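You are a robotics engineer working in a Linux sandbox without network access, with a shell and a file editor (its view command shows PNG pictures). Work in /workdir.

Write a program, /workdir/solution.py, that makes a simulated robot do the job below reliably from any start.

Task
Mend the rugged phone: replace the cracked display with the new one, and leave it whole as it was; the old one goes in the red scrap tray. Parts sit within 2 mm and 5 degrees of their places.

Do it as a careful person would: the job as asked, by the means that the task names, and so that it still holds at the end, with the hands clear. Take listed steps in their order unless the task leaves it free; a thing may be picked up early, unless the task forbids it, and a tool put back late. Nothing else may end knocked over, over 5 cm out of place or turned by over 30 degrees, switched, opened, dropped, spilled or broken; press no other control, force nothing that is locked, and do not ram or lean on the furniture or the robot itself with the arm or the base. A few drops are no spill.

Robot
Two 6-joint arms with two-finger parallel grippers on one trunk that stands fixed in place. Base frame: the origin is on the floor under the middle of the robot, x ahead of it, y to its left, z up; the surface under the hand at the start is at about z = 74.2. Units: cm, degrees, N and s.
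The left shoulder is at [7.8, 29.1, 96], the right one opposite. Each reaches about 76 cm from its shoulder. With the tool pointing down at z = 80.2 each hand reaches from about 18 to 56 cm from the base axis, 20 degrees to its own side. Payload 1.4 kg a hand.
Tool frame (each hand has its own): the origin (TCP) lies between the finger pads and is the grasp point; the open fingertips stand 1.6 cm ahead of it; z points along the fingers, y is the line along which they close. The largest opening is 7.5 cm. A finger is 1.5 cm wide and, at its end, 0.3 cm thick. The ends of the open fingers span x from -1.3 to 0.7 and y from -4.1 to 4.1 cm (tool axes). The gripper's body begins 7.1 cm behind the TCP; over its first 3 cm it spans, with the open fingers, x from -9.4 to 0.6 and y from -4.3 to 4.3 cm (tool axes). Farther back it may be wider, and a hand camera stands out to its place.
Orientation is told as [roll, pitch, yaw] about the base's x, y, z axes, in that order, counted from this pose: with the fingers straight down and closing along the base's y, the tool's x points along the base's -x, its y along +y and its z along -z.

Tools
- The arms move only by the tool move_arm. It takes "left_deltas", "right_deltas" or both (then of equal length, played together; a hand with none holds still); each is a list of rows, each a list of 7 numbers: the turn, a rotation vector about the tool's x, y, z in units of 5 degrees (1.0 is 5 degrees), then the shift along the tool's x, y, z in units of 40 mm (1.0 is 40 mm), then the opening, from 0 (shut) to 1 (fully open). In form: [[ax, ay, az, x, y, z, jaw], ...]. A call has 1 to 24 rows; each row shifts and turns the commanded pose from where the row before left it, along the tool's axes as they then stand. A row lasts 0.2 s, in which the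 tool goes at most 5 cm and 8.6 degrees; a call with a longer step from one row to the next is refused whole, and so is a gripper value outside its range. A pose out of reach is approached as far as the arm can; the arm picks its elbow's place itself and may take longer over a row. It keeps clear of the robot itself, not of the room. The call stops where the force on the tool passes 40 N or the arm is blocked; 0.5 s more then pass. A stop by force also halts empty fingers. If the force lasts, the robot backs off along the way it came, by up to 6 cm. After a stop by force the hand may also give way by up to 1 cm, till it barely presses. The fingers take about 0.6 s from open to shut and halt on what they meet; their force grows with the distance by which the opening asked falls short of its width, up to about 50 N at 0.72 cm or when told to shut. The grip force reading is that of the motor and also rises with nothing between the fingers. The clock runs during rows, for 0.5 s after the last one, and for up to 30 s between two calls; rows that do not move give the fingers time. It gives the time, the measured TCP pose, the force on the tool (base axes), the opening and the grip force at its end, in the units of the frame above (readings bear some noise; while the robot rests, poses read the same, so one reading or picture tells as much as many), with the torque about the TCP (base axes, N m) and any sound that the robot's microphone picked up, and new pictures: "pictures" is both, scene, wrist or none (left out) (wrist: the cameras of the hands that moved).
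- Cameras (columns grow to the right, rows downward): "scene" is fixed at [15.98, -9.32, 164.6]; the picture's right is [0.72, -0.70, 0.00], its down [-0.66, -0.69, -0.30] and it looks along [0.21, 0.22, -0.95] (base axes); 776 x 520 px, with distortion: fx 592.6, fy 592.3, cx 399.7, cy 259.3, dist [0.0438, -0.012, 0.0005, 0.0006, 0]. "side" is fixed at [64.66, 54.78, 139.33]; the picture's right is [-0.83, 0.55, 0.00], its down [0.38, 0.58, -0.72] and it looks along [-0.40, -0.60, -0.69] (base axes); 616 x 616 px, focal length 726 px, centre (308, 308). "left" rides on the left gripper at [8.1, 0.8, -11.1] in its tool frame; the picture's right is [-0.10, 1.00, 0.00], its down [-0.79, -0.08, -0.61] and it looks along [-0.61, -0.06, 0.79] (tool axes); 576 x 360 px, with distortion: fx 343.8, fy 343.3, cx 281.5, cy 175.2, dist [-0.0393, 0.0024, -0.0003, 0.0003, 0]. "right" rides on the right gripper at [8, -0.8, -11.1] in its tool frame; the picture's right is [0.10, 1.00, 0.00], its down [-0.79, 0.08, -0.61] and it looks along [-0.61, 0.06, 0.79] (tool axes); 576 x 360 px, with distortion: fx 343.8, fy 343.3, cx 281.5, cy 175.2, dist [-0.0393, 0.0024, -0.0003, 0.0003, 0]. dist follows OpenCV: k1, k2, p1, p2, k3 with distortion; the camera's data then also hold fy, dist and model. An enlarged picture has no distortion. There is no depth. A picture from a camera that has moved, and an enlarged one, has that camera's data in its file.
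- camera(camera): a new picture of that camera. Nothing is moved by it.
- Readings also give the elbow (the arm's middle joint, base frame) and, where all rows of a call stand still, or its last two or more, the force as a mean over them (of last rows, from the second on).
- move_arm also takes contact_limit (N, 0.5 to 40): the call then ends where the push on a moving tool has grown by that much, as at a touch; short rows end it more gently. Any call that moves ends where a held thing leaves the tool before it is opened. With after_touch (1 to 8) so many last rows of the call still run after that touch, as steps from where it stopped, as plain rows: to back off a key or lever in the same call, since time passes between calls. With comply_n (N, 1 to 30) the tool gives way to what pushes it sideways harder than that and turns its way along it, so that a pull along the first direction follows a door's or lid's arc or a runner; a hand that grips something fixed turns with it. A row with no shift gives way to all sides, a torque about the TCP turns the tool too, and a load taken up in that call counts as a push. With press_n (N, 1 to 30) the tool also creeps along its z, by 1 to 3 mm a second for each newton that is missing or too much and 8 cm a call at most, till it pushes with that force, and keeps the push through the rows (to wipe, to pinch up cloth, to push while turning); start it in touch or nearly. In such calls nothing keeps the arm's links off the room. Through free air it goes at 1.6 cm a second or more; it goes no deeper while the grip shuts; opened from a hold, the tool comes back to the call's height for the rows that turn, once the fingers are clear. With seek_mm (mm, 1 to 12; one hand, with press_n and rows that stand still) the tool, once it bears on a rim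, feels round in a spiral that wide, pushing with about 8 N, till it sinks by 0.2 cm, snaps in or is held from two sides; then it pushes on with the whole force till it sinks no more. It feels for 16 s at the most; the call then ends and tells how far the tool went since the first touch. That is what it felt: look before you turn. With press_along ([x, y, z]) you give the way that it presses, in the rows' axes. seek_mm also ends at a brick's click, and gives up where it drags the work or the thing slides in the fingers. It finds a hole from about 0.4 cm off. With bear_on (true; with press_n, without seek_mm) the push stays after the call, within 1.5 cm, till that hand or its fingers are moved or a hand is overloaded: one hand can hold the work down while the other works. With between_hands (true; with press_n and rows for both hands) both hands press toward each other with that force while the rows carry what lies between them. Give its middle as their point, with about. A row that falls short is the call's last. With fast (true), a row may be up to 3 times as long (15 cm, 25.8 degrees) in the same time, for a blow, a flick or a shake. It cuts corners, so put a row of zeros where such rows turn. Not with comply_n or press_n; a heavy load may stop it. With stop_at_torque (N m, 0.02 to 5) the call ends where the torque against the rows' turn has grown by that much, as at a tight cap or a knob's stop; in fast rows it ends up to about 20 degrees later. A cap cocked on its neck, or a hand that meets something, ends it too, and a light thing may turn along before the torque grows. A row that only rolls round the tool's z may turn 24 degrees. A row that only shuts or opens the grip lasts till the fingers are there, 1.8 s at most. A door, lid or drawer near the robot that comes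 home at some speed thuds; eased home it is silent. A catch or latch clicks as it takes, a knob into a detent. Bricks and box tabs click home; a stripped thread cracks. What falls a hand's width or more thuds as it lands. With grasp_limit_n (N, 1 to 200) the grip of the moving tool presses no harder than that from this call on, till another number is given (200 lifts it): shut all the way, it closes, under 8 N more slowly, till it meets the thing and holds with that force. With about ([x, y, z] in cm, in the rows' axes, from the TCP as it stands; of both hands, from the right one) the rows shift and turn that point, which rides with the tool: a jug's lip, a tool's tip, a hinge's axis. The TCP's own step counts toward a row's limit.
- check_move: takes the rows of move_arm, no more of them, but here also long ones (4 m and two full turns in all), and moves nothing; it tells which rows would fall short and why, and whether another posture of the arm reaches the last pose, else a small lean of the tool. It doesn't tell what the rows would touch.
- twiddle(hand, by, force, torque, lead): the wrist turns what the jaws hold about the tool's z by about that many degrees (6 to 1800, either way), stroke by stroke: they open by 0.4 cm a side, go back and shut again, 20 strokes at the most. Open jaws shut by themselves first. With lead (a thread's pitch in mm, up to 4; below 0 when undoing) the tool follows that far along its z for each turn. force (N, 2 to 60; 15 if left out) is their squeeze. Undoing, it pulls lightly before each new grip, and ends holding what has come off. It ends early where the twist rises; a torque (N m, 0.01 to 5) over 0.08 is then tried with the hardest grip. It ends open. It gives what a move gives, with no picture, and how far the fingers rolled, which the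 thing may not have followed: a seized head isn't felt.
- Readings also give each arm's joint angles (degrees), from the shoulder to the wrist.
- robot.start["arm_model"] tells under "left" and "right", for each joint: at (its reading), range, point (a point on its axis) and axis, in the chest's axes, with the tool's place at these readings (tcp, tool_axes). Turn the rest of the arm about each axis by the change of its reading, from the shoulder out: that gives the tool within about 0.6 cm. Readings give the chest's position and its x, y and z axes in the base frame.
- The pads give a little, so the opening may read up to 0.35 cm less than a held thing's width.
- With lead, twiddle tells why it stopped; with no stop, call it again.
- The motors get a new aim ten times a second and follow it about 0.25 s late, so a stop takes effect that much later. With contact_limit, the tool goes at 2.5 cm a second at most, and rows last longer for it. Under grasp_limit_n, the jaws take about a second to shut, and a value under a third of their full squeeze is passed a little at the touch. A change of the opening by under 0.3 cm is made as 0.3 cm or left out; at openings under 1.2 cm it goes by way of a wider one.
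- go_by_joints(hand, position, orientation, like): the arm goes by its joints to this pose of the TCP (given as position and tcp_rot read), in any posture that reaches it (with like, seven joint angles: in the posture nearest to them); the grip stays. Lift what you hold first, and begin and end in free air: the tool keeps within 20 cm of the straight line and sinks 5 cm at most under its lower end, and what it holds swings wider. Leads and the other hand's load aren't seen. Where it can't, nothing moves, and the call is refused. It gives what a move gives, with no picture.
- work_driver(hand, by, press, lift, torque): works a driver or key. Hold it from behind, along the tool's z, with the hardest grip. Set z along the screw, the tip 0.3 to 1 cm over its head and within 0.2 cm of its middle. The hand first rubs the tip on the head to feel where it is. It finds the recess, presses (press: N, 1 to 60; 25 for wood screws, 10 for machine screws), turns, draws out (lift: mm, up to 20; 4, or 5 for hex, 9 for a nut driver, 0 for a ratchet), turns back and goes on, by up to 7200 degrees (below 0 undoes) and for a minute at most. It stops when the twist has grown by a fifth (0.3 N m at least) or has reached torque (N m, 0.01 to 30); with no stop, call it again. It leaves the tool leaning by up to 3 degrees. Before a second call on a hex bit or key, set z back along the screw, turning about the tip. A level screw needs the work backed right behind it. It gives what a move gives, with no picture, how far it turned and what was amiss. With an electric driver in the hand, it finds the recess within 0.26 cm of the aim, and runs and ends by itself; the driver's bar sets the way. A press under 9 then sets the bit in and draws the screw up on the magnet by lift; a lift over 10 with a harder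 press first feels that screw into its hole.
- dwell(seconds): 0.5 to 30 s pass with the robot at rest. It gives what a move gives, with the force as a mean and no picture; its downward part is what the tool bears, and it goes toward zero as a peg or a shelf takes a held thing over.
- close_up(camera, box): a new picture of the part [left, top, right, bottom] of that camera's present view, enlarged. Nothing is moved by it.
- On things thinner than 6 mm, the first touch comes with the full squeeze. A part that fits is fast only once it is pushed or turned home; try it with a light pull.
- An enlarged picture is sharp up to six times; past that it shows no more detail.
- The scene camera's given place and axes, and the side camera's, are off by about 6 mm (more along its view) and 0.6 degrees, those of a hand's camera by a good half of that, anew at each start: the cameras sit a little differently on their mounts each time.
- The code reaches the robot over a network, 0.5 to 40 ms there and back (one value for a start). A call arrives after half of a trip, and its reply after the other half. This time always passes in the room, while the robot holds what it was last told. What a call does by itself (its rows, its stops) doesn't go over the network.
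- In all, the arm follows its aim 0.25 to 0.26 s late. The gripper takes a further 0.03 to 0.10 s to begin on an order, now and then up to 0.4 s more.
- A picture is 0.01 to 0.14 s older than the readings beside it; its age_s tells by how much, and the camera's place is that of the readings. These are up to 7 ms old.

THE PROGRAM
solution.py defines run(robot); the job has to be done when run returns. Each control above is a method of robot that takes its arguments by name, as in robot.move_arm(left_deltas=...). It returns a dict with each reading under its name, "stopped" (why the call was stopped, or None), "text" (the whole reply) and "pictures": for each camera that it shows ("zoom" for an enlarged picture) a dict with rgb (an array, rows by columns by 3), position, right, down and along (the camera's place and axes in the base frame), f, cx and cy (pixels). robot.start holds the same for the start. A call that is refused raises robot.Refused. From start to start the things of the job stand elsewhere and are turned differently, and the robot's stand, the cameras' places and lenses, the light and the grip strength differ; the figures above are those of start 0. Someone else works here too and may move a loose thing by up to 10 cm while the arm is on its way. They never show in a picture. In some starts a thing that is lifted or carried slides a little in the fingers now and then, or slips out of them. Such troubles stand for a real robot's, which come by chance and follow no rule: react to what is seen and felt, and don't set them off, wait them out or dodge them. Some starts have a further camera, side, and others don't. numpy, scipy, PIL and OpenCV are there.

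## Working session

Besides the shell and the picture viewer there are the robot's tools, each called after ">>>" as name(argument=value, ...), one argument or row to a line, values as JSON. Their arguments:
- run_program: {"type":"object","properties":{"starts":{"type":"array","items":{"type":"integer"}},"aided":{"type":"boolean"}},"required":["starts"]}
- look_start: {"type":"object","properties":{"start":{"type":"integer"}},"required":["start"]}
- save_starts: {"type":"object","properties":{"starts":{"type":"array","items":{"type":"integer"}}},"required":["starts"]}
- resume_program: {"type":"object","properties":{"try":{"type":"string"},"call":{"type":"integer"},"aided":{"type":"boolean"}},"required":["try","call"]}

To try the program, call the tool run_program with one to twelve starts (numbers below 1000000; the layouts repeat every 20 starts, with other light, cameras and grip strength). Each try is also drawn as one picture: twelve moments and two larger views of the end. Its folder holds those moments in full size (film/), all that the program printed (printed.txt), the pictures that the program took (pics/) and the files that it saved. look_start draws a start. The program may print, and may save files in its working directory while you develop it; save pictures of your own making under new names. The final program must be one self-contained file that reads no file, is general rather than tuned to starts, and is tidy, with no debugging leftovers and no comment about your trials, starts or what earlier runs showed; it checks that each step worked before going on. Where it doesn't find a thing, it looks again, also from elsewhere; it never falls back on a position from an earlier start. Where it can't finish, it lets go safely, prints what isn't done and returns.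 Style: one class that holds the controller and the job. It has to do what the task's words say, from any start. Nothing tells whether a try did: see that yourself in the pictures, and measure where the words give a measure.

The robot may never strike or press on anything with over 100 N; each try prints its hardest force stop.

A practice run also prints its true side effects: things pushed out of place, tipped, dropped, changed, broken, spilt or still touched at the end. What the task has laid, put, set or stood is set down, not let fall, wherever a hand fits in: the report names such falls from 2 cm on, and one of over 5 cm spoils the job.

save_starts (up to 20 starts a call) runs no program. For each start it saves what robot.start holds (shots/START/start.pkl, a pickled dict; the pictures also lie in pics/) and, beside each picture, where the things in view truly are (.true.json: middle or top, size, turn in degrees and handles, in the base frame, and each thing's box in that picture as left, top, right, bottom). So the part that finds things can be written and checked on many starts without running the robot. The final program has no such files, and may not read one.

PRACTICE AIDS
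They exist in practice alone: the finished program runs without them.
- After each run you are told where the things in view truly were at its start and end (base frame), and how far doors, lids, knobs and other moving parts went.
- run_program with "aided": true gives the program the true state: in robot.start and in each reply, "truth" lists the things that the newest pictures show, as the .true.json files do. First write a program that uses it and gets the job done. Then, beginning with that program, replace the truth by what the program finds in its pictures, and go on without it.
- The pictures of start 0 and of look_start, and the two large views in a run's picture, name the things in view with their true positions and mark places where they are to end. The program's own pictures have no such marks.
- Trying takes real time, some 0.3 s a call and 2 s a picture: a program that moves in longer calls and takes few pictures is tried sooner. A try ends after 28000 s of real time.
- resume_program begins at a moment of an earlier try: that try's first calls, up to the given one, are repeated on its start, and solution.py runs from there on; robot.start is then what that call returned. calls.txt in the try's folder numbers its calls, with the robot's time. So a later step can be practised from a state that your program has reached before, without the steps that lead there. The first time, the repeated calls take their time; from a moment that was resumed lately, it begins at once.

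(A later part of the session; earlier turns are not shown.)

```bash
cd /workdir; cat dev/p1.py
```

```text
"""Replace the cracked display of a rugged phone.

The left hand takes the phone apart and builds it up again. The right hand holds the phone down
while the snap fits are pulled off, and lays the old display in the scrap tray. Every grasp and
every fit is steered by matching the parts' edges in the hand camera's pictures.
Units are cm, degrees and N. A pose is a 4 x 4 matrix.
"""
import itertools

import cv2
import numpy as np
from scipy.ndimage import maximum_filter1d
from scipy.optimize import differential_evolution, linprog
from scipy.spatial import ConvexHull
from scipy.spatial.transform import Rotation


# ---------------------------------------------------------------- geometry

DOWN = np.diag([-1., 1., -1.])      # the tool's axes with the fingers straight down


def pose(place=(0, 0, 0), axes=None):
    T = np.eye(4)
    T[:3, 3] = place
    if axes is not None:
        T[:3, :3] = axes
    return T


def turn(x=0., y=0., z=0.):
    return Rotation.from_euler('xyz', [x, y, z], degrees=True).as_matrix()


def rise(height):
    return pose([0, 0, height])


def inv(T):
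    return pose(-T[:3, :3].T @ T[:3, 3], T[:3, :3].T)


def apply(T, points):
    return np.asarray(points) @ T[:3, :3].T + T[:3, 3]


def twist(v):
    return pose(v[:3], Rotation.from_rotvec(v[3:], degrees=True).as_matrix())


def gap(A, B):
    """The shift and the rotation vector that lead from pose B to pose A."""
    turned = Rotation.from_matrix(A[:3, :3] @ B[:3, :3].T).as_rotvec(degrees=True)
    return np.r_[A[:3, 3] - B[:3, 3], turned]


def stepped(T, v):
    return pose(T[:3, 3] + v[:3], twist(v)[:3, :3] @ T[:3, :3])


def between(A, B, step, angle):
    """Evenly spaced poses from just after A up to B."""
    v = gap(B, A)
    count = max(1, int(np.ceil(max(np.linalg.norm(v[:3]) / step, np.linalg.norm(v[3:]) / angle))))
    return [stepped(A, v * (i + 1) / count) for i in range(count)]


def heading(T):
    return np.degrees(np.arctan2(-T[0, 1], T[1, 1]))


def flat(x, y, z, yaw):
    return pose([x, y, z], turn(z=yaw))


def corners(x, y, z):
    return np.array(list(itertools.product(x, y, z)), float)


def sphere(count):
    """Directions spread evenly over a sphere, and the six along the axes."""
    z, angle = np.linspace(-1, 1, count), np.arange(count) * np.pi * (3 - 5 ** .5)
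    return np.r_[np.c_[np.sqrt(1 - z ** 2) * np.cos(angle), np.sqrt(1 - z ** 2) * np.sin(angle), z], np.eye(3), -np.eye(3)]


DIRECTIONS = sphere(1500).astype(np.float32)


def extents(T, pieces):
    """Where each convex piece begins and ends along each of the directions."""
    along = [apply(T, piece).astype(np.float32) @ DIRECTIONS.T for piece in pieces]
    return np.array([(a.min(0), a.max(0)) for a in along])


def clearance(these, those):
    """The narrowest gap between two sets of pieces, given by their extents."""
    return (those[:, None, 0] - these[None, :, 1]).max(2).min()


# ---------------------------------------------------------------- the arms

JOINTS = [0, 1, 3, 4, 5, 6]                         # the six joints among the seven readings
STIFFNESS = np.array([80., 80, 80, 10, 10, 10])     # N m per radian
BACKLASH = np.array([.1, 0, 0, .07, .09, .12])      # degrees by which a link trails its motor
FRICTION = [[.46, 1.35, .85, .66, .66, .6],         # degrees by which a joint trails, going up
            [.46, 1.85, 1.1, .68, .72, .62]]        # and going down


def arm_model(start, hand):
    model = start['arm_model'][hand]
    chest = pose(start['chest position'], np.array(start['chest axes']).T)
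    axis = np.array(model['axis'])[JOINTS] @ chest[:3, :3].T
    tool = pose(model['tcp'], Rotation.from_matrix(np.array(model['tool_axes']).T).as_matrix())
    return dict(at=np.array(model['at'])[JOINTS], range=np.array(model['range'])[JOINTS],
                point=apply(chest, np.array(model['point'])[JOINTS]),
                axis=axis / np.linalg.norm(axis, axis=1)[:, None], tool=chest @ tool)


def chain(arm, q):
    """The tool's pose, and a point on each joint's axis and its direction."""
    turns = Rotation.from_rotvec(arm['axis'] * (q - arm['at'])[:, None], degrees=True).as_matrix()
    T, points, axes = np.eye(4), [], []
    for point, axis, R in zip(arm['point'], arm['axis'], turns):
        points.append(apply(T, point))
        axes.append(T[:3, :3] @ axis)
        T = T @ pose(point - R @ point, R)
    return T @ arm['tool'], np.array(points), np.array(axes)


def forward(arm, q):
    return chain(arm, q)[0]


def jacobian(arm, q):
    T, points, axes = chain(arm, q)
    return np.vstack([np.radians(np.cross(axes, T[:3, 3] - points)).T, axes.T])


def inverse(arm, T, q):
    """Joint angles near q that give the pose T, or None."""
    q = np.array(q, float)
    for _ in range(25):
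        error = gap(T, forward(arm, q))
        if np.abs(error).max() < 1e-3:
            return q
        J = jacobian(arm, q)
        step = np.linalg.solve(J.T @ J + 1e-5 * np.eye(6), J.T @ error)
        q += step * min(1, 25 / np.abs(step).max())
        q[2] = max(q[2], 15)
    return None


def posture(arm, T):
    """The elbow-up joint angles that give the pose T, or None if a joint would be near its end."""
    wrist = apply(T, [-4.4, 0, -16.6]) - arm['point'][0]
    swing = -np.degrees(np.arctan2(wrist[1], wrist[0]))
    q = inverse(arm, T, [swing, 40, 85, 45, 90, 0])
    if q is None:
        return None
    q[5] = (q[5] + 180) % 360 - 180
    inside = (q > arm['range'][:, 0] + 5) & (q < arm['range'][:, 1] - 5)
    return q if inside.all() and q[2] > 35 else None


def pushing(arm, q, force):
    """The commanded pose that makes the soft joints, standing at q, push with this force."""
    torque = np.degrees(jacobian(arm, q)[:3].T @ force) / 100
    return forward(arm, q + np.degrees(torque / STIFFNESS))


# ---------------------------------------------------------------- what the things look like

# Colour, and how much darker and brighter than that it may appear next to its neighbours.
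MATERIALS = dict(
    mat=((118, 138, 120), .7, 1.05), blue=((38, 61, 102), .65, 1.2), yellow=((148, 151, 44), .55, 1.1),
    orange=((203, 97, 28), .4, 1.1), grey=((88, 90, 88), .55, 1.4), black=((22, 22, 22), .5, 1.5),
    glass=((16, 16, 16), .4, 14), metal=((130, 132, 130), .45, 1.8), deck=((95, 96, 94), .8, 1.3),
    cell=((52, 52, 52), .8, 1.15), board=((30, 88, 48), .7, 1.2), red=((150, 52, 48), .5, 1.3),
    finger=((42, 42, 42), .6, 1.2), shade=((118, 138, 120), .35, 1.2))
NAMES = list(MATERIALS)
MAT, SHADE, METAL, BLACK, GLASS, FINGER = map(NAMES.index, ('mat', 'shade', 'metal', 'black', 'glass', 'finger'))


def tones(rgb):
    """Brightness, red against green and yellow against blue, on a log scale."""
    r, g, b = np.moveaxis(np.log(np.asarray(rgb, np.float32) + 14), -1, 0)
    return np.stack([(r + g + b) / 5, r - g, (r + g) / 2 - b], -1)


TONE = tones([colour for colour, _, _ in MATERIALS.values()])
BRIGHTNESS = tones([[np.multiply(colour, k) for k in span] for colour, *span in MATERIALS.values()])[..., 0]


def block(material, x, y, z, radius=0., edges=True, step=.22):
    """An upright block with rounded corners: its bounding planes and points along its edges."""
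    middle = np.array([np.mean(x), np.mean(y), np.mean(z)])
    core = np.array([np.ptp(x), np.ptp(y), np.ptp(z)]) / 2 - [radius, radius, 0]
    around = np.arange(16) * np.pi / 8
    normals = np.r_[np.c_[np.cos(around), np.sin(around), 0 * around], [[0, 0, 1], [0, 0, -1]]]
    offsets = normals @ middle + np.abs(normals) @ core + radius * (normals[:, 2] == 0)
    points, tangents = [], []
    for k in range(4 if edges else 0):
        out = turn(z=90 * k)[:, 0].round()
        along = np.array([-out[1], out[0], 0])
        depth, half = abs(out @ core), abs(along @ core)
        count = int(2 * half / step)
        rim = [(out * (depth + radius) + along * half * (2 * (i + .5) / count - 1), out) for i in range(count)]
        count = int(np.ceil(2.4 * radius / step))
        for angle in (np.arange(count) + .5) / max(count, 1) * np.pi / 2:
            normal = out * np.cos(angle) + along * np.sin(angle)
            rim.append((out * depth + along * half + normal * radius, normal))
        for (point, normal), level in itertools.product(rim, (core[2], -core[2])[:1 + (core[2] > .03)]):
            points.append(middle + point + [0, 0, level])
            tangents.append([-normal[1], normal[0], 0])
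    return dict(material=NAMES.index(material), normals=normals, offsets=offsets, corners=corners(x, y, z),
                points=np.reshape(points, (-1, 3)), tangents=np.reshape(tangents, (-1, 3)))


def lump(material, points):
    """A convex body that hides what lies behind it."""
    planes = np.resize(np.unique(ConvexHull(points).equations.round(5), axis=0), (18, 4))
    return dict(material=NAMES.index(material), normals=planes[:, :3], offsets=-planes[:, 3], corners=points,
                points=np.zeros((0, 3)), tangents=np.zeros((0, 3)))


def span(half):
    return -half, half


def fixture_shape():
    shape = [block('blue', span(9.18), span(4.535), (0, .83), .79),
             block('black', span(5.2), span(1.9), (.83, 1.4), edges=False),
             lump('yellow', [[x, y, z] for x, y in ((7.5, -1.1), (7.5, 1.1), (8.9, 0)) for z in (.7, .85)])]
    for a, b in itertools.product((1, -1), repeat=2):
        shape += [block('black', (a * 5.75, a * 7.73), (b * 2.955, b * 3.38), (.83, 1.81)),
                  block('black', (a * 7.29, a * 7.73), (b * 1.18, b * 3.38), (.83, 1.81)),
                  block('metal', (a * 8.29, a * 8.89), (b * 3.645, b * 4.245), (.88, .92), .3, step=.15)]
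    return shape


def body_shape():
    shape = [block('black', span(7.2), span(2.845), (1.39, 2.42), .5),
             block('deck', span(7.2), span(2.845), (2.42, 2.43), .5),
             block('cell', (-4.5, 1.38), span(2.), (2.43, 2.44), .3),
             block('board', (2.08, 4.59), span(2.), (2.43, 2.44), .2),
             block('orange', (5.21, 5.62), span(1.72), (2.43, 2.44))]
    for a in (1, -1):
        shape += [block('black', (a * 5.69, a * 6.555), span(2.4), (2.43, 2.55)),
                  block('black', span(4.98), (a * 2.52, a * 2.665), (2.43, 2.56))]
        shape += [block('metal', (a * 5.85, a * 6.15), (b * 1.45, b * 1.75), (2.55, 2.86), .15, edges=False)
                  for b in (1, -1)]
    return shape


def display_shape(dark=0):
    """Its polished sides may mirror something dark, up to so far from its middle."""
    shape = [block('metal', span(5.19), span(2.5), (0, .45), .3, edges=False),
             block('glass', span(5.19), span(2.505), (.45, .47), .3),
             block('orange', (5, 5.65), span(1.72), (0, .08)),
             block('metal', (-5.65, -5), span(1.72), (0, .08))]
    return shape + [block('glass', span(dark), span(2.505), (0, .45), .1, edges=dark > 5)] * bool(dark)


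def bracket_shape(seated=False):
    """On the mat, the mat shows in its holes and in its polished sides."""
    shape = [block('metal', span(.52), span(2.2), (0 if seated else .37, .39), step=.15)]
    shape += [block('mat', span(.52), span(2.2), (0, .37), edges=False)] * (not seated)
    return shape + [block('cell' if seated else 'mat', span(.205), (b * 1.395, b * 1.805), (.39, .4), .205, step=.12)
                    for b in (1, -1)]


def bezel_shape():
    shape = []
    for a in (1, -1):
        shape += [block('yellow', span(6.7), (a * 2.29, a * 3.005), (.66, .68)),
                  block('yellow', span(6.7), (a * 2.72, a * 3.005), (0, .66)),
                  block('yellow', (a * 4.98, a * 6.7), span(2.5), (.66, .68)),
                  block('yellow', (a * 6.2, a * 7.2), span(3.005), (0, .68), .5),
                  block('black', (a * 5.36, a * 5.52), span(.8), (.68, .7), edges=False)]
    return shape


def bumper_shape(material, end):
    return [block(material, span(.835), span(3.275), (.98, 1.33), .18),
            block(material, (end * .6, end * .86), span(3.065), (0, .98))] + [
        block(material, (-end * .85, end * .86), (b * 3.065, b * 3.305), (0, .98)) for b in (1, -1)]


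def tray_shape():
    shape = [block('red', span(8.), span(5.5), (0, .4), .9)]
    for a in (1, -1):
        shape += [block('red', span(7.4), (a * 5.2, a * 5.5), (.4, 2.4)),
                  block('red', (a * 7.7, a * 8.), span(4.9), (.4, 2.4))]
    return shape


def rest_shape():
    return [block('black', span(3.4), span(2.), (0, 1.1), edges=False)]


def hand_pieces(hand, opening, margin=0.):
    """The corners of the convex pieces of a hand: fingers from the tips up, body, wrist and camera."""
    levels = [(1.6 + margin, -.45, .3), (.2, -1.75, .65), (-2, -3.7, 1.6), (-5.2, -6.2, 2.6), (-6.2, -9.4, 3.5),
              (-7.3, -9.4, 3.5)]
    pieces = [np.array([[x, side * y, z] for z, back, thick in pair for x in (back - margin, .65 + margin)
                        for y in (opening / 2 - margin, opening / 2 + thick + margin)])
              for pair in zip(levels, levels[1:]) for side in (1, -1)]
    side = 1 if hand == 'left' else -1
    camera = pose([8.1, .8 * side, -11.1], turn(y=-37.6))
    return pieces + [corners((-9.4 - margin, .65 + margin), span(4.3 + margin), (-10.1, -7.1 + margin)),
                     corners((-7.4, -1.4), span(3), (-22, -10)),
                     apply(camera, corners(span(1.3), span(1.3), (-2.6, -.4)))]


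def hand_shape(hand, opening, margin):
    return [lump('finger', piece) for piece in hand_pieces(hand, opening, margin)]


def finger_outline(opening):
    """Points along the fingers' outline as the hand camera sees it, and their tangents."""
    lines = [((-1.711, .006, .2), (-.504, .016, 1.618), 8), ((-.504, .016, 1.618), (.6, .016, 1.608), 8),
             ((.62, .14, 1.6), (.62, .22, 1.6), 4), ((.65, .271, 1.55), (.65, .55, 0), 12)]
    points, tangents = [], []
    for side, (a, b, count) in itertools.product((1, -1), lines):
        a, b = (np.add(end, [0, opening / 2, 0]) * [1, side, 1] for end in (a, b))
        points += list(np.linspace(a + .12 * (b - a), b - .12 * (b - a), count))
        tangents += [(a - b) * side] * count
    return np.array(points), np.array(tangents)


# ---------------------------------------------------------------- matching edges in a picture

def make_view(picture):
    """A picture without distortion, with its camera's data."""
    rgb, f = picture['rgb'], picture['f']
    centre = np.array([picture['cx'], picture['cy']]) - .5
    if 'dist' in picture:
        lens = [np.array([[f, 0, centre[0]], [0, fy, centre[1]], [0, 0, 1]]) for fy in (picture['fy'], f)]
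        rgb = cv2.undistort(rgb, lens[0], np.array(picture['dist']), None, lens[1])
    axes = Rotation.from_matrix(np.c_[picture['right'], picture['down'], picture['along']]).as_matrix()
    return dict(rgb=rgb.astype(np.float32), f=f, centre=centre, size=np.array(rgb.shape[1::-1]),
                pose=pose(picture['position'], axes))


def pixels(view, points):
    return points[..., :2] / np.maximum(points[..., 2:], 1e-3) * view['f'] + view['centre']


def read_at(image, uv):
    uv = uv.astype(np.float32)
    return cv2.remap(image, uv[..., 0], uv[..., 1], cv2.INTER_LINEAR, borderMode=cv2.BORDER_REPLICATE)


def placed(scene, name):
    """The pose of a node of a scene in the frame of the scene's root."""
    return placed(scene, scene[name]['on']) @ scene[name]['pose'] if name in scene else np.eye(4)


def cast(view, scene, uv):
    """The depth and the material of what each pixel shows; the mat where it shows nothing else."""
    depth, material = np.full(len(uv), 1e3), np.zeros(len(uv), int)
    for name in [name for name, node in scene.items() if node.get('shape')]:
        T = placed(scene, name)
        outline = pixels(view, apply(T, np.concatenate([solid['corners'] for solid in scene[name]['shape']])))
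        near = np.flatnonzero(((uv > outline.min(0)) & (uv < outline.max(0))).all(1))
        rays = np.c_[(uv[near] - view['centre']) / view['f'], np.ones(len(near))].astype(np.float32)
        for solid in scene[name]['shape'] if len(near) else ():
            normals = solid['normals'] @ T[:3, :3].T
            slope = normals.astype(np.float32) @ rays.T + 1e-9
            reach = (solid['offsets'] + normals @ T[:3, 3]).astype(np.float32)[:, None] / slope
            enter, leave = np.where(slope < 0, reach, -1e3).max(0), np.where(slope > 0, reach, 1e3).min(0)
            hit = (0 < enter) & (enter < leave) & (enter < depth[near] - 1e-3)
            depth[near[hit]], material[near[hit]] = enter[hit], solid['material']
    return depth, material


def project_edges(view, T, points, tangents):
    uv = pixels(view, apply(T, points))
    along = pixels(view, apply(T, points + .01 * tangents)) - uv
    along /= np.linalg.norm(along, axis=1)[:, None] + 1e-9
    return dict(points=points, at=apply(T, points), uv=uv, normal=np.c_[-along[:, 1], along[:, 0]],
                lengthwise=np.abs(tangents[:, 0]) > np.abs(tangents[:, 1]))


def chosen(samples, keep):
    return {key: value[keep] for key, value in samples.items()}


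def visible_edges(view, scene, names, beyond=-5):
    """The points on these things' edges that show as a border between two materials,
    in the picture or so many pixels beyond it."""
    found = []
    for name in names:
        points, tangents = (np.concatenate([solid[key] for solid in scene[name]['shape']])
                            for key in ('points', 'tangents'))
        found.append(dict(project_edges(view, placed(scene, name), points, tangents),
                          name=np.full(len(points), name)))
    S = {key: np.concatenate([part[key] for part in found]) for key in found[0]}
    S = chosen(S, (S['at'][:, 2] > 1) & (S['uv'] > -beyond).all(1) & (S['uv'] < view['size'] + beyond).all(1))
    beside = S['uv'] + np.array([-3.5, -1, 1, 3.5])[:, None, None] * S['normal']
    depth, material = (a.reshape(4, -1) for a in cast(view, scene, beside.reshape(-1, 2)))
    S['a'], S['b'] = material[1], material[2]
    behind = (depth - S['at'][:, 2]) / (.08 + 4 * S['at'][:, 2] / view['f'])
    in_front = (np.abs(behind[1:3]) < 1).any(0) & (behind > -3).all(0)
    border = (material[0] == S['a']) & (S['a'] != S['b']) & (S['b'] == material[3])
    dark = np.isin(material, (BLACK, GLASS)).all(0)
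    return chosen(S, in_front & border & ~dark & (material != FINGER).all(0))


def by_tint(S):
    """The samples between metal and mat, which differ in tint but not reliably in brightness."""
    return ((np.minimum(S['a'], S['b']) == MAT) & (np.maximum(S['a'], S['b']) == METAL))[:, None, None]


def likeness(S, change):
    """How much each change of tone looks like the border between its sample's two materials."""
    a, b = S['a'][:, None], S['b'][:, None]
    change = np.where(by_tint(S), change * [0, 2, 1], change)
    expected = np.broadcast_to(TONE[b] - TONE[a], change.shape).copy()
    size = np.clip(np.linalg.norm(expected, axis=-1), .25, .6)
    expected[..., 0] = np.clip(change[..., 0], BRIGHTNESS[b, 0] - BRIGHTNESS[a, 1], BRIGHTNESS[b, 1] - BRIGHTNESS[a, 0])
    along = (change * expected).sum(-1) / (np.linalg.norm(expected, axis=-1) + 1e-3)
    cosine = along / (np.linalg.norm(change, axis=-1) + .01)
    return np.sqrt(np.clip(along / size, 0, 1.3)) * np.clip(cosine, 0, 1) ** 3


def find_edges(view, S, reach):
    """Search across each sample for its border; gives where it is and how good it looks."""
    if not len(S['uv']):
        return S['uv'], np.zeros(0)
    steps = np.arange(-reach - 4, reach + 4.01, .5)
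    line = S['uv'][:, None] + steps[:, None] * S['normal'][:, None]
    profile = sum(read_at(view['rgb'], line + k * S['normal'][:, None, ::-1] * [1, -1]) for k in (-1.5, 0, 1.5)) / 3
    tone = tones(profile)
    score = likeness(S, tone[:, 12:-4] - tone[:, 4:-12])
    best = (score * (1 - .35 * (steps[8:-8] / reach) ** 2)).argmax(1)
    rows = np.arange(len(best))
    quality = score[rows, best]
    profile = np.where(by_tint(S), 100 * tone * [0, 1, 0], profile)
    for _ in range(2):
        window = profile[rows[:, None], best[:, None] + np.arange(2, 15)]
        before, after = window[:, :2].mean(1, keepdims=True), window[:, -2:].mean(1, keepdims=True)
        share = ((window - before) * (after - before)).sum(2) / (((after - before) ** 2).sum(2) + 1e-3)
        offset = steps[best + 8] + (.5 - np.clip(share[:, 1:-1], -.2, 1.2)).sum(1) / 2
        best = np.clip(np.round((offset + reach) * 2).astype(int), 0, score.shape[1] - 1)
    return S['uv'] + offset[:, None] * S['normal'], quality


def find_shifts(view, S, axes, reach, scale=3):
    """The few shifts along the first two of these axes, up to reach, under which the samples match best.
    Lengthwise and crosswise edges count alike, however many there are of each."""
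    if not len(S['uv']):
        return []
    small = cv2.resize(view['rgb'], None, fx=1 / scale, fy=1 / scale, interpolation=cv2.INTER_AREA)
    small = cv2.GaussianBlur(tones(small), (0, 0), .7)
    step = max(scale * np.median(S['at'][:, 2]) / view['f'], reach / 30)
    grid = np.arange(-(reach // step), reach // step + 1) * step
    shifts = np.stack(np.meshgrid(grid, grid), -1).reshape(-1, 2) @ axes[:, :2].T
    groups = [np.flatnonzero(S['lengthwise'] == kind) for kind in (False, True)]
    S = chosen(S, np.concatenate([rows[::len(rows) // 80 + 1] for rows in groups]))
    uv = pixels(view, S['at'][:, None] + shifts)
    sides = [read_at(small, (uv + k * S['normal'][:, None] + .5) / scale - .5) for k in (-4, 4)]
    inside = ((uv > 0) & (uv < view['size'])).all(-1)
    score = np.where(inside, likeness(S, sides[1] - sides[0]), .2).mean(0)
    distance = np.linalg.norm(shifts, axis=1)
    score *= 1 - .15 * (distance / reach) ** 2
    best = []
    for _ in range(3):
        best.append(shifts[score.argmax()])
        score[np.linalg.norm(shifts - best[-1], axis=1) < 4 * step] = 0
    return best


def adjust(view, scene, priors, S, seen, quality, tolerance):
    """Move the scene's free nodes so that the samples fall on the borders seen; gives the misses."""
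    def carried_by(name, node):
        return name == node or name in scene and carried_by(scene[name]['on'], node)

    groups = {name: S['name'] == name for name in set(S['name'])}
    for _ in range(5):
        points = np.zeros_like(S['points'])
        for name, rows in groups.items():
            points[rows] = apply(placed(scene, name), S['points'][rows])
        miss = ((pixels(view, points) - seen) * S['normal']).sum(1)
        depth = points[:, 2:]
        slope = np.c_[S['normal'], -(S['normal'] * points[:, :2] / depth).sum(1)] * view['f'] / depth
        columns, drift = [], []
        for node, (start, spread) in priors.items():
            T = placed(scene, node)
            rows = np.isin(S['name'], [name for name in groups if carried_by(name, node)])
            lever = np.radians(np.cross(points - T[:3, 3], slope))
            columns.append(np.c_[slope @ T[:3, :3], lever @ T[:3, :3]] * rows[:, None])
            drift.append(gap(inv(start) @ scene[node]['pose'], np.eye(4)))
        J = np.hstack(columns)
        firmness = 1 / np.concatenate([spread for _, spread in priors.values()]) ** 2
        weight = (quality > .4) * quality / (1 + (miss / tolerance) ** 2) ** 2 / (1.5 * tolerance) ** 2
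        step = -np.linalg.solve(J.T @ (J * weight[:, None]) + np.diag(firmness),
                                J.T @ (weight * miss) + firmness * np.concatenate(drift))
        for node, v in zip(priors, step.reshape(-1, 6)):
            scene[node]['pose'] = scene[node]['pose'] @ twist(v)
    return miss


def track(view, scene, names, spreads, search=0):
    """Fit the nodes named in spreads, each within its six spreads, to the edges of the named things, which
    may be as far off as search. Gives the share of the edges that match, lengthwise and crosswise alike."""
    def restore(poses):
        for node in priors:
            scene[node]['pose'] = poses[node]

    def fit(start, shift, reaches):
        restore(start)
        if shift is not None:
            S = visible_edges(view, scene, names, 40 * search)
            adjust(view, scene, priors, S, pixels(view, S['at'] + shift), np.ones(len(S['uv'])), 8.)
        for reach in reaches:
            S = visible_edges(view, scene, names)
            seen, quality = find_edges(view, S, reach)
            miss = adjust(view, scene, priors, S, seen, quality, max(1., reach / 3))
        good = (quality > .4) & (np.abs(miss) < 1.3)
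        overall = good.sum() / max(len(good), 30)
        shares = [(good[kind].sum() + 6 * overall) / (kind.sum() + 6) for kind in (S['lengthwise'], ~S['lengthwise'])]
        return np.mean(shares), {node: scene[node]['pose'] for node in priors}

    def shifts(poses, reach):
        restore(poses)
        S = visible_edges(view, scene, names, 40 * search)
        planes = [np.eye(3)] * (reach > 2) + [placed(scene, names[0])[:3, :3]]
        return [(poses, shift, (12, 7, 4, 3)) for axes in planes for shift in find_shifts(view, S, axes, reach)]

    def beginnings():
        if search:
            yield from shifts(first, search)
        else:
            yield from ((first, None, reaches) for reaches in ((6, 4, 3), (12, 7, 4, 3)))
        yield from shifts(best[1], max(search, .6))

    priors = {node: (scene[node]['pose'], np.array(spread, float)) for node, spread in spreads.items()}
    first = {node: scene[node]['pose'] for node in priors}
    best = (0, first)
    for beginning in beginnings():
        best = max(best, fit(*beginning), key=lambda result: result[0])
        if best[0] > .88:
            break
    restore(best[1])
    return best[0]


# ---------------------------------------------------------------- the bench from above

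BENCH = 74.2                # the height of the mat
CELL = .2
GRID = np.stack(np.meshgrid(np.arange(12, 68, CELL), np.arange(-44, 56, CELL), indexing='ij'), -1)


def grown(mask, by):
    return cv2.dilate(mask.astype(np.uint8), np.ones((2 * round(by / CELL) + 1,) * 2)) > 0


def overhead(view, scene, height):
    """The tones of a picture on a level plane of the bench, relative to the mat's, and the materials
    that the scene would show there. What is out of the picture counts as hidden by a finger."""
    uv = pixels(view, apply(placed(scene, 'bench'), np.dstack([GRID, np.full(GRID.shape[:2], height)])))
    inside = ((uv > 3) & (uv < view['size'] - 4)).all(-1)
    known = np.full(inside.shape, FINGER)
    known[inside] = cast(view, scene, uv[inside])[1]
    known[grown(known == FINGER, .6)] = FINGER
    rgb = read_at(cv2.GaussianBlur(view['rgb'], (0, 0), .8), uv)
    tint = tones(rgb)[..., 1:]
    greenish = (known == MAT) & (np.linalg.norm(tint - TONE[MAT, 1:], axis=-1) < .2) & (rgb[..., 1] > 50)
    if greenish.sum() < 1000:
        return tones(rgb), np.full(inside.shape, FINGER)
    mat = greenish & (tint[..., 0] <= np.percentile(tint[greenish, 0], 20))
    for _ in range(3):
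        mat = greenish & (np.linalg.norm(tint - np.median(tint[mat], axis=0), axis=-1) < .07)
    return tones(rgb * np.array(MATERIALS['mat'][0]) / np.median(rgb[mat], axis=0)), known


def resemblance(tone, material):
    """How much each tone looks like a material, from 0 to 1."""
    tint = TONE[material, 1:]
    off_tint = np.linalg.norm(tone[..., 1:] - tint, axis=-1) / (.07 + .3 * max(0, np.linalg.norm(tint) - .2))
    off_light = (tone[..., 0] - np.clip(tone[..., 0], *BRIGHTNESS[material])) / .2
    return np.exp(-(off_tint ** 2 + off_light ** 2) / 2)


def from_above(things, radius):
    """The materials that these things show from above, ringed by mat; -1 elsewhere."""
    steps = np.arange(-round(radius / CELL), round(radius / CELL) + 1)
    uv = np.stack(np.meshgrid(steps, -steps, indexing='ij'), -1).reshape(-1, 2)
    scene = dict(things, bench=dict(on='camera', pose=pose([0, 0, 200], np.diag([1., -1, -1]))))
    depth, material = (a.reshape(len(steps), -1) for a in cast(dict(f=200 / CELL, centre=0), scene, uv))
    away = cv2.distanceTransform((depth >= 1e3).astype(np.uint8), cv2.DIST_L2, 3) * CELL
    return np.where((away == 0) | (away > .5) & (away < 1.5), material, -1).astype(np.float32)


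def best_places(template, tone, known):
    """The few places and headings, best first, at which the bench looks like the template
    rather than like what is known to be there, and like what is known all around."""
    expected = np.max([grown(known == m, .2) * resemblance(tone, {MAT: SHADE, GLASS: BLACK}.get(m, m))
                       for m in np.unique(known)], axis=0)
    materials = [m for m in np.unique(template).astype(int) if m >= 0 and (template == m).sum() > 20]
    looks = {m: expected if m == MAT else resemblance(tone, m) * (1 - .8 * expected) for m in materials}
    looks = {m: np.where(known == FINGER, .3, look).astype(np.float32) for m, look in looks.items()}
    weight = {m: np.sqrt((template == m).sum()) for m in materials if m != MAT}
    middle, yaws, scores = (len(template) - 1) / 2, np.arange(-90, 90, 7.5), []
    for yaw in yaws:
        turned = cv2.warpAffine(template, cv2.getRotationMatrix2D((middle, middle), yaw, 1), template.shape,
                                flags=cv2.INTER_NEAREST, borderValue=-1)
        mean = {m: cv2.filter2D(looks[m], -1, (turned == m) / np.float32((turned == m).sum()),
                                borderType=cv2.BORDER_CONSTANT) for m in materials}
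        scores.append(mean[MAT] ** 2 * sum(mean[m] * weight[m] for m in weight) / sum(weight.values()))
    best, score = np.argmax(scores, 0), np.max(scores, 0)
    found = []
    while score.max() > .12 and len(found) < 4:
        cell = np.unravel_index(score.argmax(), score.shape)
        found.append((*GRID[cell], yaws[best[cell]]))
        score[np.linalg.norm(GRID - GRID[cell], axis=-1) < 1 + middle * CELL / 4] = 0
    return found
```

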